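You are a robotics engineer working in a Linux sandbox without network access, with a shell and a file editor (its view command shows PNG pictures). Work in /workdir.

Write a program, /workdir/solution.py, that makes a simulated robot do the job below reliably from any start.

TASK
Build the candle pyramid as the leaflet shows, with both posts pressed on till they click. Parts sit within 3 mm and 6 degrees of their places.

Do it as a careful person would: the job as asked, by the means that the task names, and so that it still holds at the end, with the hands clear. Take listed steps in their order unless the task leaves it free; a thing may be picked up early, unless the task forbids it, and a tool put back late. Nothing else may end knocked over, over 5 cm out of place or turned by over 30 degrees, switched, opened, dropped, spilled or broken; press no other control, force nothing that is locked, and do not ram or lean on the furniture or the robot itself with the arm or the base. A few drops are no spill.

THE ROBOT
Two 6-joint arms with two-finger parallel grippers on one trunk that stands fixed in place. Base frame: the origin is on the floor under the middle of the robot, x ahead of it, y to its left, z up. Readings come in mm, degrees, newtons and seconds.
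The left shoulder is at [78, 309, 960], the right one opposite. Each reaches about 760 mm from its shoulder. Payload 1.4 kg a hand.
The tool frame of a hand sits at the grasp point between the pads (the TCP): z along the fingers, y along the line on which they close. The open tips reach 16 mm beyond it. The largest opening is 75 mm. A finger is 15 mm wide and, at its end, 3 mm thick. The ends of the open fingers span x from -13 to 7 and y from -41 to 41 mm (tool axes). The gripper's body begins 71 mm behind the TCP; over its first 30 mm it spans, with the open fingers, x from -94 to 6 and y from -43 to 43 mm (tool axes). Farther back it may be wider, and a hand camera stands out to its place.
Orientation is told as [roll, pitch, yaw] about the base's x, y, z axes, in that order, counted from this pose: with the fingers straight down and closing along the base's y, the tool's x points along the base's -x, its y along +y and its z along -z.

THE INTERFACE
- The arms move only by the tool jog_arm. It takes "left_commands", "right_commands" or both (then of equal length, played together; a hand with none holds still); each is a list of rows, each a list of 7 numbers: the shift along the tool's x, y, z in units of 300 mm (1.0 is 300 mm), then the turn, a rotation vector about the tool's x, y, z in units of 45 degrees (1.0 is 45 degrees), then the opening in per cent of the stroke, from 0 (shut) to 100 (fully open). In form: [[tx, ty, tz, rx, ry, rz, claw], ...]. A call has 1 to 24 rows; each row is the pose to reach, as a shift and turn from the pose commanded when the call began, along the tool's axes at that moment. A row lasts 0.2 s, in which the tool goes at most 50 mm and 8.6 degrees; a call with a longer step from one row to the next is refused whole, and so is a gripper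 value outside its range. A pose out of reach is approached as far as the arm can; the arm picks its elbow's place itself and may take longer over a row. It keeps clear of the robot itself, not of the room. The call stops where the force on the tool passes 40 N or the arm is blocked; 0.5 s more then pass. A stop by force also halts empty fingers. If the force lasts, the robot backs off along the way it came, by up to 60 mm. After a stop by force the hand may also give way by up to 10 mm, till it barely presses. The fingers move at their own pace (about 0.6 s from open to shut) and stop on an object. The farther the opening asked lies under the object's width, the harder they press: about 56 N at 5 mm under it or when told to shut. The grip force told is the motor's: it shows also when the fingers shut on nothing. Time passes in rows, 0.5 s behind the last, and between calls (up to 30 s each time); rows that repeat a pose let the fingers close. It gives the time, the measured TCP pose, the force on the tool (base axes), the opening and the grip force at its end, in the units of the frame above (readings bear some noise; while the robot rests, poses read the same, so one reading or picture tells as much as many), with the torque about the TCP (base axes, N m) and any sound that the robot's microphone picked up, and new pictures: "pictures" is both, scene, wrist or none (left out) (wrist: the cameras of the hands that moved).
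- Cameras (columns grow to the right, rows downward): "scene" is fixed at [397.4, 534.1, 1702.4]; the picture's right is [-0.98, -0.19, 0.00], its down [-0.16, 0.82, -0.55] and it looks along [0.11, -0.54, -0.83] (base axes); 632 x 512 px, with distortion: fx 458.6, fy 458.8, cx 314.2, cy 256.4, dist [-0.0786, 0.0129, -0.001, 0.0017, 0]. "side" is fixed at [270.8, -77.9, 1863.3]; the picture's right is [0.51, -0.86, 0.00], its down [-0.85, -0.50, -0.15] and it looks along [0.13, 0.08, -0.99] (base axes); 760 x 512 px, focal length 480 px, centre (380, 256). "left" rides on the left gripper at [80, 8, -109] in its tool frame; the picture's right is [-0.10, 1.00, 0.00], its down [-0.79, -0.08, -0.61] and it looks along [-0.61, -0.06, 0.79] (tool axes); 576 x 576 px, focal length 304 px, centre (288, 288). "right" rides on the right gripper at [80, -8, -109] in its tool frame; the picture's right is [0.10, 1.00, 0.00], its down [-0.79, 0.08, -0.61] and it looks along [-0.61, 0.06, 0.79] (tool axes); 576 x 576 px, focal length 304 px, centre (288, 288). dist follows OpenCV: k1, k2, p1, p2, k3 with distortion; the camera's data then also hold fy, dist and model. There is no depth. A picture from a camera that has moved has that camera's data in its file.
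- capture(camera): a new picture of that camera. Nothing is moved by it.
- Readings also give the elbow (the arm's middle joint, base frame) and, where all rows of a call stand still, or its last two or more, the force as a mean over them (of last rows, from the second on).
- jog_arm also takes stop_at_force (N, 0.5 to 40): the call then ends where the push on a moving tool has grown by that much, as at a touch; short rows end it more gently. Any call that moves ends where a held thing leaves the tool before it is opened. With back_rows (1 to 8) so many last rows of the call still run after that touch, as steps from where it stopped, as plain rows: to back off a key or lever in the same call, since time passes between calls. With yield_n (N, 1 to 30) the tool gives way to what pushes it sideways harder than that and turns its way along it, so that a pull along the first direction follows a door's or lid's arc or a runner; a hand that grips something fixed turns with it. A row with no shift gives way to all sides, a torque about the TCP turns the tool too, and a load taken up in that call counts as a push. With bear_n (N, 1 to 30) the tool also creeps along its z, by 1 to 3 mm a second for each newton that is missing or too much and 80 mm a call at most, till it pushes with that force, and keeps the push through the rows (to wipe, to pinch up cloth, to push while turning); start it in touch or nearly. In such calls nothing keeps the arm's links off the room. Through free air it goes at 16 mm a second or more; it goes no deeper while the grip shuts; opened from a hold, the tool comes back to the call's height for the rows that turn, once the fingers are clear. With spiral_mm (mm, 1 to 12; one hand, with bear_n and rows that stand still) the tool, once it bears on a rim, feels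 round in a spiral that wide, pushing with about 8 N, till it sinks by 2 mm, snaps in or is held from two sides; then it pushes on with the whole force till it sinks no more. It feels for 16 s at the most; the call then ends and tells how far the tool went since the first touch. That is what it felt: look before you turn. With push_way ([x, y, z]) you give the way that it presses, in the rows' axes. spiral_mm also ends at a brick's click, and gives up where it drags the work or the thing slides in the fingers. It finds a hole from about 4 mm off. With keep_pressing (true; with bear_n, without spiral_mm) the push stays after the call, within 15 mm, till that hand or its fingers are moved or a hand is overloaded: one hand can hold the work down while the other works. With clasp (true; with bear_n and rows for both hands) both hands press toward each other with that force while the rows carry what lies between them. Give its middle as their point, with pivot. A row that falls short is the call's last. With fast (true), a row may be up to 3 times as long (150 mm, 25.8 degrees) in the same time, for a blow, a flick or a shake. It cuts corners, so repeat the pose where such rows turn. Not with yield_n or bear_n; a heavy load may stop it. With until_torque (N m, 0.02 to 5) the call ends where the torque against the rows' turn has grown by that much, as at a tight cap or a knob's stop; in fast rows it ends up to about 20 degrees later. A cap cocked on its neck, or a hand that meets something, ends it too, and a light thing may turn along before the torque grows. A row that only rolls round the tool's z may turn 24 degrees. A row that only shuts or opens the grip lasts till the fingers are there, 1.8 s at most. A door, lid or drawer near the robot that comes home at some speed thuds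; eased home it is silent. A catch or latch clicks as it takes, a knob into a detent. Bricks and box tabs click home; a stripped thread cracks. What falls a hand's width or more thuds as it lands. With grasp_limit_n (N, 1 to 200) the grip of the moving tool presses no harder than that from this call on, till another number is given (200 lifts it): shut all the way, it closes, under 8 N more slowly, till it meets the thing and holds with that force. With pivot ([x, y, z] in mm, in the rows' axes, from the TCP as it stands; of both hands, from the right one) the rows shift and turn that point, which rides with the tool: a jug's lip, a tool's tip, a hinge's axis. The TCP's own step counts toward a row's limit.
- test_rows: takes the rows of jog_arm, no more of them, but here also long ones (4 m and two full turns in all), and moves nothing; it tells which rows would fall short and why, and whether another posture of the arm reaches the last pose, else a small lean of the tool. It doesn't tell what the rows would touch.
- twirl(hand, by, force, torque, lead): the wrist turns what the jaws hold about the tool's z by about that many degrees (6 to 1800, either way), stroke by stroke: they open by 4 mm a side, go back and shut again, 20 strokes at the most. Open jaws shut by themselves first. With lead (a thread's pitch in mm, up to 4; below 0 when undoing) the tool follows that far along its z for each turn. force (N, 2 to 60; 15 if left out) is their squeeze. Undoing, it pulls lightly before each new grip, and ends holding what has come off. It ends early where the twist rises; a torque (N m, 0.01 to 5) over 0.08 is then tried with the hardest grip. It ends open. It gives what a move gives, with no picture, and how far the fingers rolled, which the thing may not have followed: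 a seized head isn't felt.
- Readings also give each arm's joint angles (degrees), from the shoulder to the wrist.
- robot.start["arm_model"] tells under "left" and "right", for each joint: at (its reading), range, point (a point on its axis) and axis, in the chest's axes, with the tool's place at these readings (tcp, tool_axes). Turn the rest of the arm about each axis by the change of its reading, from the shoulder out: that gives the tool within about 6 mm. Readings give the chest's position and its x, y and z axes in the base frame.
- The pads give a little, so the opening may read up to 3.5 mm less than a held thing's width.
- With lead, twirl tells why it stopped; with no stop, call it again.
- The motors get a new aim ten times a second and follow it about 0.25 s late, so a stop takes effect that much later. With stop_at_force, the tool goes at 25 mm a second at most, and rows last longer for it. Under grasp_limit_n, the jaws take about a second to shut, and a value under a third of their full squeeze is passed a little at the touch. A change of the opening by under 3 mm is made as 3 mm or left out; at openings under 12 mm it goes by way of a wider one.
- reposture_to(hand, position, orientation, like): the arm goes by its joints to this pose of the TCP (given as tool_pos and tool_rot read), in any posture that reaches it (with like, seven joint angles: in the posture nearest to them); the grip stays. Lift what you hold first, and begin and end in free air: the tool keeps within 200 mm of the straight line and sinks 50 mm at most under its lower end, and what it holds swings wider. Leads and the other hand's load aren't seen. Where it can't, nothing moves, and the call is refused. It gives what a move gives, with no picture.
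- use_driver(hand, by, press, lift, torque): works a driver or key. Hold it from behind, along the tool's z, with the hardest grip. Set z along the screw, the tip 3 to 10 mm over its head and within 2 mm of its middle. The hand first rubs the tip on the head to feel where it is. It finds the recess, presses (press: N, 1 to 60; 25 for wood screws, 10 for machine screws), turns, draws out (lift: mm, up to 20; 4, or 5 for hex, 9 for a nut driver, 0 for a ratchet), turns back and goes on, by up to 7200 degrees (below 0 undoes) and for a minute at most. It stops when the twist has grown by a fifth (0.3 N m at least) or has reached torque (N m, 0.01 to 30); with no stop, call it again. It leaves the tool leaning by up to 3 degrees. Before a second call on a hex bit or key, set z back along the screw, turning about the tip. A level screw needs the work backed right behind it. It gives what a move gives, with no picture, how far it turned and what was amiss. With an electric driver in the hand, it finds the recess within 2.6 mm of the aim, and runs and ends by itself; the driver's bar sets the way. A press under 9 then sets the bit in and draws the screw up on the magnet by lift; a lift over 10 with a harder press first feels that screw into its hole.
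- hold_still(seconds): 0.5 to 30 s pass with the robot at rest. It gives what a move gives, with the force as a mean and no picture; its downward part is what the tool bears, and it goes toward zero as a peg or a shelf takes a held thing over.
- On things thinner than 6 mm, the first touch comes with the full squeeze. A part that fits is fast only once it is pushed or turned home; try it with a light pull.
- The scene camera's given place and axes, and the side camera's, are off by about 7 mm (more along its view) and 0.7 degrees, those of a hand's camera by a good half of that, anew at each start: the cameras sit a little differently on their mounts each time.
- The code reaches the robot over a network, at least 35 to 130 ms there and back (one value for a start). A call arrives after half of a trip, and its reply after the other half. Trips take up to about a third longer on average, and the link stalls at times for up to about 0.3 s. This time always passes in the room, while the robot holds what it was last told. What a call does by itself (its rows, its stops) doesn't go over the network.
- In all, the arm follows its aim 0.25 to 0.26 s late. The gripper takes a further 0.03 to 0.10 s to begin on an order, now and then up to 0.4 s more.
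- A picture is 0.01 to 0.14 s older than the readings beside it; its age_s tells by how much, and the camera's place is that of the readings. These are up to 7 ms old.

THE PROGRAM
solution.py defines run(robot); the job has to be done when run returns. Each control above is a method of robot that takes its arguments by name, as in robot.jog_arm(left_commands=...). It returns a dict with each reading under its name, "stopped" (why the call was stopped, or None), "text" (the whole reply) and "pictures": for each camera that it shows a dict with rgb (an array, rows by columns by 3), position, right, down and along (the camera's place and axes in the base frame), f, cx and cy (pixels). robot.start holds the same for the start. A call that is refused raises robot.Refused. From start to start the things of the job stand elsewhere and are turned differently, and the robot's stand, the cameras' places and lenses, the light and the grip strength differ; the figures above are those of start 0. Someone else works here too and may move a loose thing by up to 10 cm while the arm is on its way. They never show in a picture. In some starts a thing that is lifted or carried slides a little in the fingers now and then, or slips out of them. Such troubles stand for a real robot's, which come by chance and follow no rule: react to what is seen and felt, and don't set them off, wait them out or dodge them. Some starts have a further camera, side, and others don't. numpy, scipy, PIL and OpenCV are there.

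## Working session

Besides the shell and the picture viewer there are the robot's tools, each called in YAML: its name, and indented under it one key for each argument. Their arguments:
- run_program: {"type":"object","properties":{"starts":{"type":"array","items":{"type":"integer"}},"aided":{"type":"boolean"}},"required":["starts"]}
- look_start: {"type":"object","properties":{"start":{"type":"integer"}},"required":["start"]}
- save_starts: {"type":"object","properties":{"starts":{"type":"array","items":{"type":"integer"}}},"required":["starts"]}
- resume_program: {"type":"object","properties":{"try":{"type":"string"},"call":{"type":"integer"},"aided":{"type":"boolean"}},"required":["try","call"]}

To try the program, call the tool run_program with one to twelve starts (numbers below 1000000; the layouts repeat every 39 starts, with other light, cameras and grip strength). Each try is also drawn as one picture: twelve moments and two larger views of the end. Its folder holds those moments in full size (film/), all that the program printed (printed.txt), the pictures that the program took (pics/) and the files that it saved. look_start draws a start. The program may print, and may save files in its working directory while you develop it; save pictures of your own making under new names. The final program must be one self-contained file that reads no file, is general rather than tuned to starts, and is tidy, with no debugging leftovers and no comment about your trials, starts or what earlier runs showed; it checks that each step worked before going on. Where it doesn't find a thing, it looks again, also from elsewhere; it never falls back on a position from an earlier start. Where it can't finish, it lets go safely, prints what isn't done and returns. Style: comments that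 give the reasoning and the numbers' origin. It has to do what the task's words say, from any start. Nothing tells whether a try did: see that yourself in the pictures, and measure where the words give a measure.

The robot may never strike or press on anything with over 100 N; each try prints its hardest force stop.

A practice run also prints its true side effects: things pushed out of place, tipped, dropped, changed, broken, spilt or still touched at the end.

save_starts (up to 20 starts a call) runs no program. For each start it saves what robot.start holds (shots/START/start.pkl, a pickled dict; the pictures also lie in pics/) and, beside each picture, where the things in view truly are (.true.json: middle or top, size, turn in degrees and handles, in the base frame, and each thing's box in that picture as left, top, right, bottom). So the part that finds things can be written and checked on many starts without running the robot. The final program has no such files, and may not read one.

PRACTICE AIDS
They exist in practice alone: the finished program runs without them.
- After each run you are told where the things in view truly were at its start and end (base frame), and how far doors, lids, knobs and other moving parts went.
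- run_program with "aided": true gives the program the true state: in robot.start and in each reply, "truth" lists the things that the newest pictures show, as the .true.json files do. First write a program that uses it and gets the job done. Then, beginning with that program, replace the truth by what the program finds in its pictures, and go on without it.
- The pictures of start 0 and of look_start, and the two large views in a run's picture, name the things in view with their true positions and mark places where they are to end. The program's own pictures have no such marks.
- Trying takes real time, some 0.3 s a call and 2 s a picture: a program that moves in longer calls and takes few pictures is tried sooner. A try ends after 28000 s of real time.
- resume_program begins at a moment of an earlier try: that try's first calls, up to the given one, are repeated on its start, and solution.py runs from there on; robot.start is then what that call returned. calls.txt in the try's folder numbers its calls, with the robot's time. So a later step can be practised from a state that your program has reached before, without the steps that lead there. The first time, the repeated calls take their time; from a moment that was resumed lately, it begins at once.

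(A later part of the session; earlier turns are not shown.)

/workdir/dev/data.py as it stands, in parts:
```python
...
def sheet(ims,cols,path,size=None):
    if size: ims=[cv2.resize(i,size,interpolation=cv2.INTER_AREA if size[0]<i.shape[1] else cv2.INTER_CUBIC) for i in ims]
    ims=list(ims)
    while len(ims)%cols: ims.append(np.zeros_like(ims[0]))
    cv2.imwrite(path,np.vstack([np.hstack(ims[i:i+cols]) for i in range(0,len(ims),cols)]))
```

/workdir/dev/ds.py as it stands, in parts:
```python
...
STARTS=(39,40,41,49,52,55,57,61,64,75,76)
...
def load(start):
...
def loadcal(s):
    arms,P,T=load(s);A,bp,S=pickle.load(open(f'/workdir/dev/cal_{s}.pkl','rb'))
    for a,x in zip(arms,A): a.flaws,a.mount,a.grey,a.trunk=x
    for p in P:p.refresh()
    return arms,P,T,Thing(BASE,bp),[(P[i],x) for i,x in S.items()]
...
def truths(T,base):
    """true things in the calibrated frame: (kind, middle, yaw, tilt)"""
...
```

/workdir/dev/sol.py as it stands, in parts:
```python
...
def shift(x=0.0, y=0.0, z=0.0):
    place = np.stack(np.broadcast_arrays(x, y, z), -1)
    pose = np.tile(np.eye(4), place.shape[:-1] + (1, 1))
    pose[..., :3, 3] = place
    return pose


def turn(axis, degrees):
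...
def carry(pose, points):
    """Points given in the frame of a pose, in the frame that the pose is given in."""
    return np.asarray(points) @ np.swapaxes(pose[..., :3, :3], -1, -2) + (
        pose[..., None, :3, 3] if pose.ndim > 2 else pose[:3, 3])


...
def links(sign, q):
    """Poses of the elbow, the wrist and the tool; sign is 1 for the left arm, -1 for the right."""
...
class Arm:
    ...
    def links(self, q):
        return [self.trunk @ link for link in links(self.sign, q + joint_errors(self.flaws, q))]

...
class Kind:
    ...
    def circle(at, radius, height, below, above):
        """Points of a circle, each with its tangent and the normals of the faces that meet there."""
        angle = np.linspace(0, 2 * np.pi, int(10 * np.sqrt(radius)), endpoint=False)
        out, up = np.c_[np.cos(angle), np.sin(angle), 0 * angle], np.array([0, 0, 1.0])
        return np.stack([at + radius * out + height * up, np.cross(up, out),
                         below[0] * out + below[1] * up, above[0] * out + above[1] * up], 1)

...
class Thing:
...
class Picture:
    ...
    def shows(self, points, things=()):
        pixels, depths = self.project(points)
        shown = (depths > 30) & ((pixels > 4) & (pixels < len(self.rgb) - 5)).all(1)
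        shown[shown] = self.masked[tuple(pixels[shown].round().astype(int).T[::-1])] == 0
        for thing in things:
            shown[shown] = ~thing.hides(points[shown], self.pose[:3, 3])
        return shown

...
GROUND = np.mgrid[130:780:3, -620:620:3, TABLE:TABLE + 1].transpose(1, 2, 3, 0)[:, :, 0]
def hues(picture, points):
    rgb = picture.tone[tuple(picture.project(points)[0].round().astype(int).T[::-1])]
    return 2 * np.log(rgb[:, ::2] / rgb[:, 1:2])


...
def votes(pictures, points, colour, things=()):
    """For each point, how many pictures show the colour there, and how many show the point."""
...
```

```bash
cd /workdir; cat src/50_finding.py; cat exp/e4.py; cat dev/build.py dev/rec.py
```

```text
# --------------------------------------------------------------------------------------------
# Calibrating, and finding things
# --------------------------------------------------------------------------------------------

# Middle and half width of each material in (log red/green, log blue/green), the table being grey.
COLOURS = {"brass": ((0.27, -0.87), (0.3, 0.45)), "red": ((1.2, 0.0), (0.55, 0.35)),
           "green": ((-0.5, -0.3), (0.36, 0.25)), "wood": ((0.36, -0.27), (0.2, 0.18)),
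           "grey": ((0.0, 0.0), (0.12, 0.12))}
GROUND = np.mgrid[130:780:3, -620:620:3, TABLE:TABLE + 1].transpose(1, 2, 3, 0)[:, :, 0]


def hues(picture, points):
    rgb = picture.tone[tuple(picture.project(points)[0].round().astype(int).T[::-1])]
    return 2 * np.log(rgb[:, ::2] / rgb[:, 1:2])


def balance_colours(arm, pictures):
    """Takes the table, the commonest nearly grey colour on the ground, as the camera's grey."""
    points = GROUND[60:150:3, ::3].reshape(-1, 3)
    seen = np.concatenate([hues(each, points[each.shows(points)]) for each in pictures])
    for reach in (0.3, 0.2, 0.15, 0.1, 0.1, 0.1):
        weights = np.exp(-0.5 * (norm(seen - arm.grey, axis=1) / reach) ** 2)
        arm.grey = np.average(seen, 0, weights + 1e-12)


def votes(pictures, points, colour, things=()):
    """For each point, how many pictures show the colour there, and how many show the point."""
    middle, width = COLOURS[colour]
    ayes, views = np.zeros((2, len(points)))
    for picture in pictures:
        shown = picture.shows(points, things)
        if shown.any():
            views += shown
            ayes[shown] += norm((hues(picture, points[shown]) - picture.arm.grey - middle) / width, axis=1) < 1
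    return ayes, views


def find_mount(arm, pictures):
    """Corrects the camera's place on the hand by where it sees the open fingers' tips. In the
    brightest of several pictures the fingers alone stay dark."""
    left, top, zoom = 130, 200, 4
    tone = np.max([each.tone.mean(2) for each in pictures], 0)[top:top + 130, left:-left]
    tone = cv2.resize(tone, None, fx=zoom, fy=zoom, interpolation=cv2.INTER_CUBIC)
    dark = tone < np.percentile(tone, (5, 60)) @ (0.6, 0.4)
    _, labels, stats, _ = cv2.connectedComponentsWithStats(dark.astype(np.uint8))
    tips = []
    for label in 1 + np.argsort(-stats[1:, cv2.CC_STAT_AREA])[:2]:
        blob = np.argwhere(labels == label)[:, ::-1]
        tips.append(list((blob[blob[:, 1] < blob[:, 1].min() + 3 * zoom].mean(0) + 0.5) / zoom - 0.5))
    tips = (np.array(sorted(tips)) + (left, top) - pictures[0].centre) / pictures[0].focal

    def misses(step):
        local = carry(inv(shift(*step) @ arm.mount), [(5.5, -39.3, 15.3), (5.5, 39.3, 15.3)])
        return (local[:, :2] / local[:, 2:] - tips).ravel()
    arm.mount = shift(*least_squares(misses, np.zeros(3)).x) @ arm.mount


def calibrate(arms, sightings, base):
    """Fits the joints' errors, the trunk's height and lean, and the base's place to the poses in
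    which the cameras saw the base. The table is level, and its height is TABLE, by definition."""
    mounts, start = [arm.mount for arm in arms], base.pose
    # Expected values and their spread. The task tells of 2 to 6 degrees in all at the hand, and of
    # 0.4 degrees for a camera; the arms' weight leans the trunk by about a degree.
    usual = np.r_[[*np.zeros(6), *SAG, 0, 0, 0] * 2, 0, 0, -0.9, 0, 0, 0]
    sigmas = np.r_[[*[3] * 6, *[0.4] * 6] * 2, 8, 0.3, 0.4, 200, 200, 30]

    def misses(values):
        trunk = nudged(np.eye(4), np.r_[0, 0, values[24:27], 0], np.array([0, 0, 960]))
        for arm, mount, own in zip(arms, mounts, values[:24].reshape(2, 12)):
            arm.flaws, arm.trunk = own[:9], trunk
            arm.mount = nudged(mount, np.r_[0, 0, 0, own[9:]], np.zeros(3))
        base.pose = shift(*values[-3:-1]) @ start @ turn("z", values[-1])
        # A sighting is good to about 0.7 mm and 0.15 degrees, the gears' play included.
        errors = np.ravel([gap(picture.reckoned() @ seen, base.pose, base.pose[:3, 3])
                           / ([0.7] * 3 + [0.15] * 3) for picture, seen in sightings])
        return np.r_[errors / (1 + (errors / 3) ** 2) ** 0.25, (values - usual) / sigmas]
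    return misses(least_squares(misses, usual, x_scale=sigmas).x)[:-30].reshape(-1, 6)


def rest_poses(kind, place):
    """The ways in which a thing may rest with its marks over a place."""
    poses = []
    for tilt, rise in kind.rests:
        yaws = np.arange(0, 360, 20) if tilt else np.arange(0, kind.period or 1, 340 / kind.radius)
        for yaw in yaws:
            pose = turn("z", yaw) @ turn("y", tilt)
            poses.append(shift(*(place - carry(pose, (0, 0, np.mean(kind.marks))))[:2], place[2] + rise) @ pose)
    return poses


def resting(thing, across=6, up=4, tilt=None):
    """The mover for a thing that rests on the ground; one that stands is close to level."""
    tilt = tilt or (1.5 if lean(thing.pose) < 5 else 12)
    return [thing], shift(*thing.middle()), (across, across, up, tilt, tilt, 10)


def candidates(pictures, kind, others):
    """Places on the ground, best first, over which the pictures agree on the kind's colour."""
    blobs = []
    for marks in [kind.marks] + [[rise] for tilt, rise in kind.rests if tilt > 85 and kind is not CUP]:
        ayes, views = np.mean([votes(pictures, GROUND.reshape(-1, 3) + (0, 0, 4.5 + mark), kind.colour)
                               for mark in marks], 0)
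        share = (ayes / (views + 0.5)).reshape(GROUND.shape[:2])
        # A patch of the right size stands out from its surroundings; a cloth of that colour doesn't.
        blobs.append(cv2.GaussianBlur(share, (0, 0), kind.patch / 5)
                     - cv2.GaussianBlur(share, (0, 0), kind.patch * 0.8))
    share = blobs[0] if len(blobs) == 1 else np.maximum(blobs[0], 0.8 * blobs[1])
    peaks = (share == cv2.dilate(share, np.ones((11, 11)))) & (share > 0.04)
    return GROUND[peaks][np.argsort(-share[peaks])] + (0, 0, 4.5)


def sight_base(picture, guess=None):
    """The base's pose as one picture shows it, though the camera may be 7 degrees off."""
    best = Thing(BASE, None)
    for place in candidates([picture], BASE, [])[:10] if guess is None else [None]:
        tries = [Thing(BASE, pose) for pose in ([guess] if place is None else
                                                rest_poses(BASE, place - (0, 0, 4.5))[::4])]
        for thing in sorted(tries, key=lambda thing: -snap([picture], thing, []))[:2]:
            count = fit([picture], [thing], [resting(thing, 30, 30, 6)], [], (8, 6, 5, 4, 3, 2, 1.5, 1, 1))
            thing.score *= min(count / 350, 1)
            best = max(best, thing, key=lambda thing: thing.score)
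        if best.score > 0.55:
            break
    return best


def coloured(pictures, thing, others):
    """How well a thing shows its colour on the patch around its marks, at best 1."""
    spokes = np.array([(np.cos(a), np.sin(a), 0) for a in np.arange(12) * np.pi / 6])
    points = np.concatenate([thing.kind.patch * spokes + (0, 0, mark) for mark in thing.kind.marks])
    ayes, views = votes(pictures, carry(thing.pose, points), thing.kind.colour,
                        [other for other in others if other is not thing])
    return ayes.sum() / (views.sum() + 1)


def refine(pictures, thing, others):
    """Fits a resting thing to pictures whose cameras may each be a little off."""
    pictures = [copy(picture) for picture in pictures]
    cameras = [([each], each.pose, (1, 1, 0.5, 0.1, 0.1, 0.1)) for each in pictures] * (len(pictures) > 1)
    return fit(pictures, [thing], [resting(thing), *cameras], others)


def recognise(pictures, kind, place, others):
    """The best reading of what the nearest pictures show at a place as a thing of this kind."""
    mark = place[None] + (0, 0, np.mean(kind.marks))
    pictures = sorted((each for each in pictures if each.shows(mark, others)[0]),
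                      key=lambda each: norm(each.pose[:3, 3] - mark))[:4]
    tries = [Thing(kind, pose) for pose in rest_poses(kind, place)] if pictures else []
    if kind in HOLDERS:
        others = [*others, Thing(HOLDERS[kind], shift(*place[:2], TRAY))]
    tries.sort(key=lambda thing: -snap(pictures, thing, others, 6))
    for thing in tries[:4]:
        count = refine(pictures, thing, others)
        thing.score *= min(count / 150, 1)
        thing.colour = coloured(pictures, thing, others)
    return max(tries[:4], key=lambda thing: thing.score, default=Thing(kind, None))
def run(robot):
    arms=[Arm(robot,s) for s in('left','right')]
    B=[t for t in robot.start['truth'] if t['name']=='pyramid base']
    def shot(a,tag):
        r=robot.capture(camera=a.side);EXTRA.append((tag,a.side,a.q.copy(),a.aim.copy(),a.width,len(robot.log)-1,arms[a.sign>0].q.copy()))
        B.extend(t for t in r.get('truth',[]) if t['name']=='pyramid base')
    for a in arms:
        a.claw=0.;s=a.sign
        for x,y,yaw,tilt in[(250,400,0,0),(370,400,0,10),(460,380,0,25),(450,190,-15,25),(360,170,-15,10),(260,180,-15,0)]:
            a.follow([a.angles(hand_pose((x,y*s,985),yaw*s,tilt))[0]],rest=3);shot(a,'survey')
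        a.follow([a.angles(hand_pose((270,330*s,1000),0,0))[0]])
    c=np.array(B[0]['centre'])
    for a in arms:
        a.claw=100.;s=a.sign
        yaw,tilt,far=[g.ravel() for g in np.meshgrid(np.arange(-110,41,10)*s,np.arange(0,51,10),(310,360,420))]
        eye=a.mount@turn('x',27)
        T=hand_pose((0,0,0),yaw,tilt);cam=T@eye
        T[:,:3,3]=c-cam[:,:3,2]*far[:,None]-cam[:,:3,3]
        q,ok=a.angles(T);ok&=(T[:,2,3]>965)&(T[:,0,3]>230)&(T[:,0,3]<500)&(T[:,1,3]*s>-60)
        q=q[ok];ch=[q[np.argmin(abs(tilt[ok]-25)+far[ok]/10+abs(q[:,5]))]]
        for k in range(4): ch.append(q[np.argmax(np.min([norm((q-p)*[2,2,2,1,1,.6],axis=1) for p in ch],0))])
        while ch:
            p=ch.pop(int(np.argmin([abs(p-a.q).max() for p in ch])))
            T=a.links(np.linspace(a.q,p,8))[2];T[:,2,3]=np.maximum(T[:,2,3],965)
            a.follow(a.angles(T[1:])[0],rest=3);shot(a,'cal')
        a.follow([a.angles(hand_pose((270,330*s,1020),0,0))[0]])
"""build.py [exp/file.py | final]: concatenates src/*.py (+ experiment + recorder) into solution.py"""
import sys,glob,os
os.chdir('/workdir')
src=''.join(open(f).read() for f in sorted(glob.glob('src/*.py')))
open('dev/sol.py','w').write(src)
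a=sys.argv[1:]
if a==['lib']: sys.exit()
if a!=['final']:
    src+=''.join('\n'+open(f).read() for f in a)+open('dev/rec.py').read()
else: src=src.rstrip()+'\n'
open('solution.py','w').write(src)
print(len(src.split('\n')),'lines')


# ---- dev harness: record every call and reply ----
import pickle as _pickle, traceback as _tb, time as _time
class _Rec:
    def __init__(s, robot):
        s._r = robot; s.start = robot.start; s.Refused = robot.Refused; s.log = [('start', {}, s._pack(robot.start))]
    def _pack(s, r):
        r = dict(r)
        if r.get('pictures'):
            r['pictures'] = {k: dict(v, rgb=cv2.imencode('.png', v['rgb'])[1]) for k, v in r['pictures'].items() if k in ('left', 'right')}
        return r
    def __getattr__(s, name):
        f = getattr(s._r, name)
        def call(**kw):
            try: r = f(**kw)
            except s.Refused as e:
                s.log.append((name, kw, dict(refused=str(e)))); raise
            s.log.append((name, kw, s._pack(r))); return r
        return call
_run = run
EXTRA = []
def run(robot):
    np.set_printoptions(precision=1, suppress=True, linewidth=200)
    r = _Rec(robot); t = _time.time(); c = _time.process_time()
    try: _run(r)
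    except Exception: print(_tb.format_exc()[-1500:])
    finally:
        _pickle.dump(r.log, open('log.pkl', 'wb')); _pickle.dump(EXTRA, open('extra.pkl', 'wb'))
        print('calls', len(r.log), 'pics', sum(n == 'capture' for n, _, _ in r.log), 'real %.0f cpu %.0f' % (_time.time() - t, _time.process_time() - c))
```

```bash
cd /workdir; cat dev/ds.py dev/data.py dev/b3.py dev/b8.py dev/lay.py dev/util.py; python - <<'E'
import json
print(json.dumps(json.load(open('shots/0/pics/000_scene.true.json')))[:3500])
E
```

```text
"""Dataset helpers on top of the built library."""
from sol import *
import sol
from data import logof,pic,sheet
np.set_printoptions(precision=2,suppress=True,linewidth=200)
STARTS=(39,40,41,49,52,55,57,61,64,75,76)
class Fake:
    Refused=Exception
    def __init__(s,L):
        s.start=dict(L[0][2]);s.start['pictures']={k:pic(L[0],k) for k in('left','right')}
def load(start):
    L,E=logof(f"{'015' if start==39 else '016'}_start{start}")
    r=Fake(L);arms=[Arm(r,s) for s in('left','right')];P=[]
    for tag,side,q,aim,width,i,qo in E:
        a=arms[side=='right'];o=arms[side=='left'];a.q,a.width,o.q=q,width,qo
        p=Picture(a,pic(L[i],side),arms);p.tag=tag;P.append(p)
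    T={}
    for _,_,rep in L:
        for t in rep.get('truth',[]): T[(t['name'],tuple(t['centre']))]=t
    return arms,P,list(T.values())
def draw(p,things,size=None,around=None,pad=14,mask=False):
    im=np.ascontiguousarray(p.rgb[...,::-1]);uv=[p.edges(t,things)[1] for t in things]
    if mask: im=im.copy();im[p.masked>0,0]=120
    if around is None: lo,w=np.zeros(2),576;size=size or 576
    else:
        u=p.project(carry(around.pose,around.kind.outline(carry(inv(around.pose),p.pose[:3,3]))[0]))[0]
        lo,hi=u.min(0)-pad,u.max(0)+pad;w=(hi-lo).max();lo=(lo+hi)/2-w/2;size=size or 380
    k=size/w;im=cv2.warpAffine(im,np.array([[k,0,-k*lo[0]],[0,k,-k*lo[1]]]),(size,size),flags=cv2.INTER_CUBIC)
    for u in uv:
        for x in np.clip((u-lo)*k,-99,3000): cv2.circle(im,(int(x[0]*8),int(x[1]*8)),7,(255,255,0),-1,cv2.LINE_AA,3)
    return np.ascontiguousarray(im[::-1,::-1])
import pickle
def loadcal(s):
    arms,P,T=load(s);A,bp,S=pickle.load(open(f'/workdir/dev/cal_{s}.pkl','rb'))
    for a,x in zip(arms,A): a.flaws,a.mount,a.grey,a.trunk=x
    for p in P:p.refresh()
    return arms,P,T,Thing(BASE,bp),[(P[i],x) for i,x in S.items()]
NAMES={'brass candle cup':CUP,'pyramid candle':CANDLE,'turntable':TURNTABLE,'carol singer':SINGER,'cross bar':BAR,'spindle':SPINDLE,'fan wheel':FAN,'turned post':POST}
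def truths(T,base):
    """true things in the calibrated frame: (kind, middle, yaw, tilt)"""
    tb=[t for t in T if t['name']=='pyramid base'][0];y=tb['yaw']+90;y+=round((bearing(base.pose[:,0])-y)/180)*180
    G=base.pose@inv(shift(*tb['centre'][:2],740)@turn('z',y));o=[]
    for t in T:
        if t['name'] in NAMES: o.append((NAMES[t['name']],carry(G,t['centre']),t['yaw']+bearing(G[:,0]),t.get('tilt',0)))
        if t['name']=='spindle':
            for d in(80,166): o.append((POST,carry(G@shift(*t['centre'])@turn('z',t['yaw']+90),(0,d,-5)),0,0))
    k=[]
    for x in o:
        if not any(y[0] is x[0] and norm(y[1]-x[1])<12 for y in k): k.append(x)
    return k
def nearest(P,t,n=3,things=()):
    c=[(len(p.edges(t,things)[0])/norm(p.pose[:3,3]-t.middle())**1.5,i) for i,p in enumerate(P)]
    return [P[i] for v,i in sorted(c)[::-1][:n] if v>0]
"""Loads recorded runs (dev/rec.py format)."""
import pickle, glob, cv2, numpy as np
def logof(run):
    d=glob.glob(f'/workdir/runs/{run}*')[0]
    L=pickle.load(open(d+'/log.pkl','rb'));E=pickle.load(open(d+'/extra.pkl','rb'))
    return L,E
def pic(entry,side):
    p=dict(entry[2]['pictures'][side]);p['rgb']=cv2.imdecode(p['rgb'],1);return p
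def sheet(ims,cols,path,size=None):
    if size: ims=[cv2.resize(i,size,interpolation=cv2.INTER_AREA if size[0]<i.shape[1] else cv2.INTER_CUBIC) for i in ims]
    ims=list(ims)
    while len(ims)%cols: ims.append(np.zeros_like(ims[0]))
    cv2.imwrite(path,np.vstack([np.hstack(ims[i:i+cols]) for i in range(0,len(ims),cols)]))
from ds import *
import sys,time,pickle
for s in map(int,sys.argv[1:]):
    arms,P,T=load(s);o=[];t0=time.time()
    for a in arms: find_mount(a,[p for p in P if p.arm is a and p.tag=='cal'])
    for p in P:p.refresh()
    for a in arms: balance_colours(a,[p for p in P if p.arm is a and p.tag=='survey'])
    base=None;S=[]
    def add(p,b):
        global base
        if b.score<.5: return
        if base is None: base=Thing(BASE,shift(*b.pose[:2,3],TABLE)@turn('z',bearing(b.pose[:,0])))
        if b.pose[:3,0]@base.pose[:3,0]<0: b.pose=b.pose@turn('z',180)
        S.append((p,inv(p.pose)@b.pose))
    for p in P: add(p,sight_base(p))
    n=len(S);calibrate(arms,S,base)
    for p in P:
        p.refresh()
        if not any(p is x for x,_ in S): add(p,sight_base(p,base.pose))
    e=calibrate(arms,S,base)*([.7]*3+[.15]*3)
    tb=[t for t in T if t['name']=='pyramid base'][0]
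    print(s,n,len(S),'rms',np.median(abs(e),0)*1.48,abs(e).max(0),'base err',base.pose[:2,3]-tb['centre'][:2],round((bearing(base.pose[:,0])-tb['yaw']+180)%180-90,1),round(time.time()-t0))
    print("   ",gap(np.eye(4),a.trunk if 0 else arms[0].trunk,np.array([0,0,960.])))
    pickle.dump(([(a.flaws,a.mount,a.grey,a.trunk) for a in arms],base.pose,{P.index(p):x for p,x in S}),open(f'cal_{s}.pkl','wb'))
from ds import *
import sys,time
for s in map(int,sys.argv[1:]):
    arms,P,T,base,S=loadcal(s);TT=truths(T,base);O=[base];t0=time.time();print('==',s)
    for kind,n in((TURNTABLE,1),(FAN,1),(POST,2),(SPINDLE,1),(CANDLE,4),(BAR,1),(SINGER,3),(CUP,4)):
        t1=time.time();C=candidates(P,kind,O);got=[];bad=[]
        C=[c for c in C if all(o.distance(c[None]+(0,0,np.mean(kind.marks)))[0]>0 for o in O)]
        for i,c in enumerate(C[:n+5]):
            t=recognise(P,kind,c,O)
            if not t.score: continue
            m=[x for x in TT if x[0] is kind and norm(x[1]-t.middle())<12 and abs(x[3]-lean(t.pose))<15]
            if m: got.append(f'{i}:{t.score:.2f}/{t.colour:.2f} e{norm(m[0][1]-t.middle()):.1f}'+(f' t{lean(t.pose):.0f}/{m[0][3]:.0f}' if m[0][3]>3 else ''));O.append(t)
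            else: bad.append((t.score,t.colour))
        print(f'{kind.name[:5]:5} {time.time()-t1:.0f}s','MISS'*(len(got)!=n),', '.join(got),'| bad',' '.join(f'{a:.2f}/{b:.2f}' for a,b in sorted(bad)[::-1][:2]))
from util import *
import sys
for s in range(39):
    T=truth(s)
    print('---',s)
    d={}
    for t in T: d.setdefault(t['name'],[]).append(t)
    if s==0: print(T[0]); print(d.keys())
    o=[]
    for n,k in (('pyramid base','B'),('turntable','T'),('cross bar','X'),('spindle','S'),('fan wheel','F'),('pyramid candle','c'),('brass candle cup','u'),('carol singer','s')):
        o.append(k+':'+' '.join(f"({t['centre'][0]:.0f},{t['centre'][1]:.0f}"+(f",y{t.get('yaw',t.get('turn',0)):.0f}" if k in 'BX' else '')+(f",t{t['tilt']:.0f}" if t.get('tilt',0)>3 else '')+")" for t in (d.get(n,[])[:1] if k=='c' else d.get(n,[]))))
    print(' '.join(o))
import numpy as np, cv2, pickle, json, glob
from scipy.spatial.transform import Rotation as Rot
def load(s): return pickle.load(open(f'/workdir/shots/{s}/start.pkl','rb'))
def truth(s):
    T={}
    for f in glob.glob(f'/workdir/shots/{s}/pics/*.true.json'):
        for t in json.load(open(f))['things']: T[(t['name'],tuple(t['centre']))]=t
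    return [T[k] for k in sorted(T)]
def ray(p,uv):
    K=np.array([[p['f'],0,p['cx']],[0,p.get('fy',p['f']),p['cy']],[0,0,1.]])
    n=cv2.undistortPoints(np.array(uv,float).reshape(-1,1,2),K,np.array(p.get('dist',np.zeros(5)),float)).reshape(2)
    d=n[0]*np.array(p['right'])+n[1]*np.array(p['down'])+np.array(p['along'])
    return np.array(p['position'],float),d/np.linalg.norm(d)
def tri(rays):
    A=np.zeros((3,3));b=np.zeros(3)
    for o,d in rays:
        M=np.eye(3)-np.outer(d,d);A+=M;b+=M@o
    return np.linalg.solve(A,b)
def sheet(ims,cols,path,size=None):
    if size: ims=[cv2.resize(i,size,interpolation=cv2.INTER_AREA if size[0]<i.shape[1] else cv2.INTER_CUBIC) for i in ims]
    ims=list(ims)
    while len(ims)%cols: ims.append(np.zeros_like(ims[0]))
    cv2.imwrite(path,np.vstack([np.hstack(ims[i:i+cols]) for i in range(0,len(ims),cols)]))
{"time_s": 0.0, "things": [{"name": "pyramid base", "centre": [576.0, -29.0, 761.0], "size": [216.0, 216.0, 42.0], "yaw": -90.0, "tilt": 0, "foot_top_z": [740.0, 782.0], "box": [250, 238, 338, 316]}, {"name": "brass candle cup", "centre": [415.0, 330.0, 762.0], "size": [34.0, 34.0, 27.0], "yaw": 87.0, "tilt": 0, "foot_top_z": [749.0, 776.0], "box": [324, 428, 341, 446]}, {"name": "pyramid candle", "centre": [495.0, 315.0, 786.0], "size": [14.0, 14.0, 74.0], "yaw": -90.0, "tilt": 0, "foot_top_z": [749.0, 823.0], "box": [290, 411, 298, 425]}, {"name": "brass candle cup", "centre": [425.0, 255.0, 762.0], "size": [34.0, 34.0, 27.0], "yaw": -90.0, "tilt": 0, "foot_top_z": [749.0, 776.0], "box": [325, 391, 342, 408]}, {"name": "pyramid candle", "centre": [495.0, 255.0, 786.0], "size": [14.0, 14.0, 74.0], "yaw": -90.0, "tilt": 0, "foot_top_z": [749.0, 823.0], "box": [296, 381, 305, 397]}, {"name": "brass candle cup", "centre": [411.0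, 6.0, 753.0], "size": [34.0, 34.0, 27.0], "yaw": 128.0, "tilt": 0, "foot_top_z": [740.0, 767.0], "box": [351, 292, 366, 306]}, {"name": "pyramid candle", "centre": [495.0, 195.0, 786.0], "size": [14.0, 14.0, 74.0], "yaw": -90.0, "tilt": 0, "foot_top_z": [749.0, 823.0], "box": [303, 354, 311, 369]}, {"name": "brass candle cup", "centre": [433.0, 91.0, 756.0], "size": [34.0, 34.0, 27.0], "yaw": 3.0, "tilt": 54, "foot_top_z": [732.0, 780.0], "box": [336, 322, 351, 336]}, {"name": "pyramid candle", "centre": [495.0, 135.0, 786.0], "size": [14.0, 14.0, 74.0], "yaw": -90.0, "tilt": 0, "foot_top_z": [749.0, 823.0], "box": [309, 327, 316, 344]}, {"name": "turntable", "centre": [452.0, -247.0, 769.0], "size": [100.0, 100.0, 40.0], "yaw": -90.0, "tilt": 0, "foot_top_z": [749.0, 789.0], "box": [339, 200, 377, 231]}, {"name": "carol singer", "centre": [558.0, -393.0, 775.0], "size": [19.0, 19.0, 52.0], "yaw": 170.0, "tilt": 0, "foot_top_z": [749.0, 801.0], "box": [326, 157, 333, 174]}, {"name": "carol singer", "centre": [392.0, -391.0, 775.0], "size": [19.0, 19.0, 52.0], "yaw": -7.0, "tilt": 0, "foot_top_z": [749.0, 801.0], "box": [383, 166, 391, 183]}, {"name": "carol singer", "centre": [448.0, -474.0, 749.0], "size": [19.0, 19.0, 52.0], "yaw": 0.0, "tilt": 90, "foot_top_z": [736.0, 763.0], "box": [366, 150, 375, 166]}, {"name": "cross bar", "centre": [565.0, -249.0, 758.0], "size": [172.0, 24.0, 18.0], "yaw": -98.0, "tilt": 0, "foot_top_z": [749.0, 767.0], "box": [301, 182, 331, 234]}, {"name": "spindle", "centre": [650.0, -386.0, 839.0], "size": [14.0, 14.0, 181.0], "yaw": -90.0, "tilt": 1, "foot_top_z": [749.0, 930.0], "box": [292, 118, 298, 160]}, {"name": "fan wheel", "centre": [620.0, 225.0, 768.0], "size": [166.0, 159.0, 39.0], "yaw": -90.0, "tilt": 0, "foot_top_z": [749.0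, 788.0], "box": [209, 333, 286, 406]}]}
```

View /workdir/start0/pics/000_scene.png

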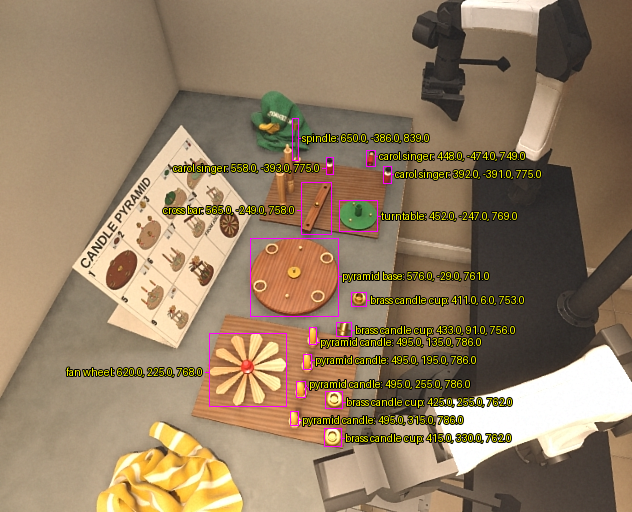

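View /workdir/start0/pics/000_side.png

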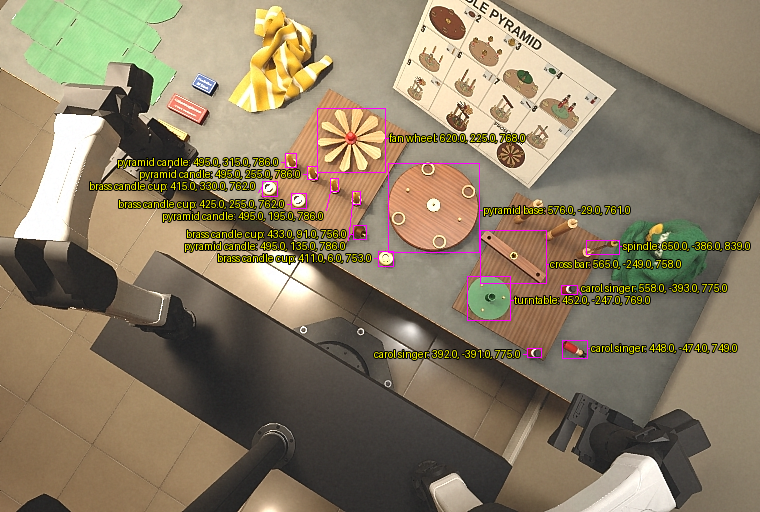

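```bash
cd /workdir
cat > dev/c1.py <<'E'
from ds import *
import sys,time
from scipy.ndimage import distance_transform_edt
ims=[]
for s in (39,41,49,55,64,76):
    arms,P,T,base,S=loadcal(s);TT=truths(T,base)
    O=[base]+[Thing(k,shift(*(m-(0,0,k.height/2)))@turn('z',y+90)) for k,m,y,t in TT]
    t0=time.time();pts=GROUND.reshape(-1,3)
    g,v=votes(P,pts,'grey',O);w,v2=votes(P,pts+(0,0,9),'wood',O)
    g=(g/(v+.3)).reshape(GROUND.shape[:2]);w=(w/(v2+.3)).reshape(GROUND.shape[:2])
    im=(np.dstack([g,(v.reshape(g.shape)==0)*.5,w])*255).astype(np.uint8)
    for k,m,y,t in TT: cv2.circle(im,(int((m[1]+620)/3),int((m[0]-130)/3)),2,(0,255,0),-1)
    ims.append(np.ascontiguousarray(im[::-1,::-1]));print(s,round(time.time()-t0,1),'tcp z',np.round([p.arm.links(p.postures[p.arm][0])[2][2,3] for p in P if p.tag=='survey']))
sheet(ims,2,'/workdir/v/floor.png',(621,325))
E
cd dev; python c1.py
```

```text
39 3.5 tcp z [989. 987. 986. 982. 986. 985. 987. 985. 984. 978. 984. 987.]
41 3.9 tcp z [985. 980. 983. 975. 982. 983. 985. 984. 988. 985. 988. 987.]
49 3.7 tcp z [987. 985. 986. 980. 987. 985. 986. 984. 988. 981. 986. 987.]
55 3.6 tcp z [985. 983. 981. 976. 984. 986. 985. 987. 990. 986. 989. 985.]
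64 3.1 tcp z [988. 989. 993. 993. 988. 986. 985. 981. 976. 971. 982. 987.]
76 2.6 tcp z [985. 983. 981. 975. 984. 989. 987. 986. 991. 984. 986. 988.]
```

View /workdir/v/floor.png

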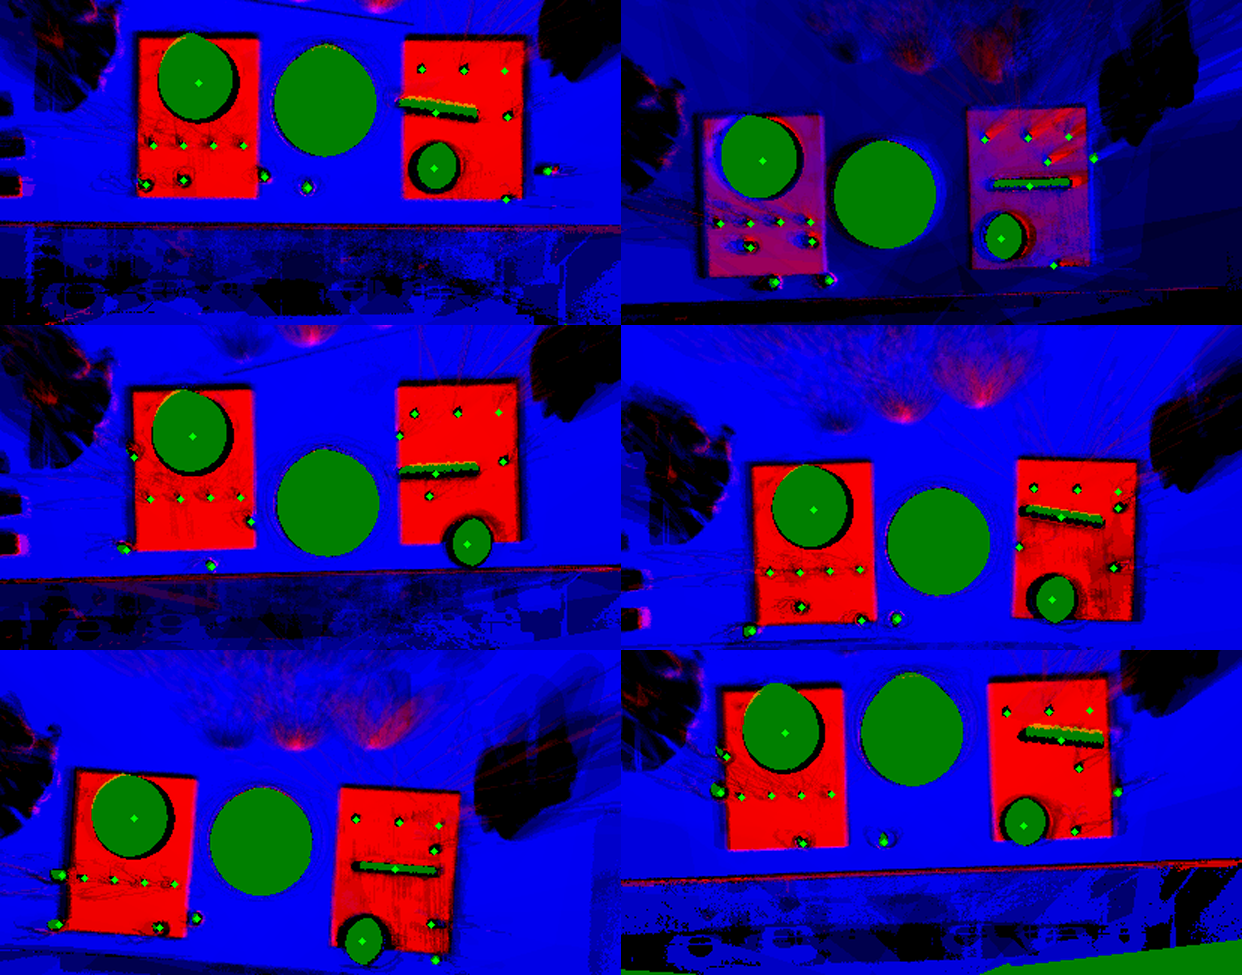

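```bash
cd /workdir/dev; cat > c2.py <<'E'
from ds import *
for s in STARTS:
    arms,P,T,base,S=loadcal(s)
    o=[]
    for a in arms:
        ring=carry(base.pose,[(r*np.cos(t),r*np.sin(t),0) for r in(122,) for t in np.arange(0,6.28,.05)])
        top=carry(base.pose,[(r*np.cos(t),r*np.sin(t),22) for r in(40,50) for t in np.arange(0,6.28,.1)])
        H=[np.median(hues(p,ring[p.shows(ring,[base])]),0) for p in P if p.arm is a and p.shows(ring,[base]).sum()>20]
        W=[np.median(hues(p,top[p.shows(top)]),0) for p in P if p.arm is a and p.shows(top).sum()>20]
        o.append(f'grey {a.grey} ring {np.median(H,0)} sd {np.std(H,0)} wood {np.median(W,0)}')
    print(s,' | '.join(o))
arms,P,T,base,S=loadcal(41)
sheet([np.ascontiguousarray(p.rgb[::-1,::-1,::-1]) for p in [P[1],P[4],P[7],P[10]]],4,'/workdir/v/x.png',(320,320))
E
python c2.py
```

```text
39 grey [ 0.1  -0.15] ring [ 0.08 -0.14] sd [0. 0.] wood [ 0.53 -0.54] | grey [ 0.04 -0.11] ring [ 0.04 -0.1 ] sd [0. 0.] wood [ 0.44 -0.46]
40 grey [-0.   -0.09] ring [-0.   -0.09] sd [0.   0.01] wood [ 0.4  -0.36] | grey [ 0.07 -0.12] ring [ 0.06 -0.11] sd [0.01 0.01] wood [ 0.46 -0.42]
41 grey [ 0.31 -0.34] ring [ 0.06 -0.11] sd [0.01 0.01] wood [ 0.48 -0.41] | grey [ 0.06 -0.1 ] ring [ 0.04 -0.09] sd [0.01 0.01] wood [ 0.43 -0.42]
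49 grey [ 0.09 -0.19] ring [ 0.08 -0.17] sd [0.   0.01] wood [ 0.51 -0.5 ] | grey [ 0.11 -0.14] ring [ 0.11 -0.15] sd [0.01 0.01] wood [ 0.45 -0.4 ]
52 grey [ 0.03 -0.1 ] ring [ 0.03 -0.08] sd [0.01 0.01] wood [ 0.46 -0.37] | grey [ 0.04 -0.09] ring [ 0.03 -0.09] sd [0.01 0.01] wood [ 0.41 -0.35]
55 grey [ 0.04 -0.12] ring [ 0.04 -0.12] sd [0.01 0.01] wood [ 0.46 -0.41] | grey [ 0.04 -0.1 ] ring [ 0.04 -0.09] sd [0.01 0.01] wood [ 0.4  -0.37]
57 grey [ 0.05 -0.13] ring [ 0.05 -0.13] sd [0. 0.] wood [ 0.5 -0.5] | grey [ 0.06 -0.12] ring [ 0.06 -0.12] sd [0. 0.] wood [ 0.46 -0.48]
61 grey [ 0.01 -0.13] ring [ 0.01 -0.11] sd [0.   0.01] wood [ 0.46 -0.5 ] | grey [ 0.06 -0.11] ring [ 0.06 -0.12] sd [0.   0.01] wood [ 0.44 -0.43]
64 grey [ 0.05 -0.13] ring [ 0.05 -0.12] sd [0.01 0.01] wood [ 0.47 -0.41] | grey [-0.11 -0.04] ring [-0.13 -0.02] sd [0.01 0.01] wood [ 0.27 -0.33]
75 grey [ 0.14 -0.2 ] ring [ 0.1  -0.16] sd [0.01 0.01] wood [ 0.53 -0.47] | grey [ 0.05 -0.13] ring [ 0.05 -0.12] sd [0.   0.01] wood [ 0.41 -0.41]
76 grey [ 0.04 -0.11] ring [ 0.02 -0.11] sd [0.   0.01] wood [ 0.47 -0.5 ] | grey [ 0.07 -0.13] ring [ 0.07 -0.13] sd [0. 0.] wood [ 0.48 -0.5 ]
```

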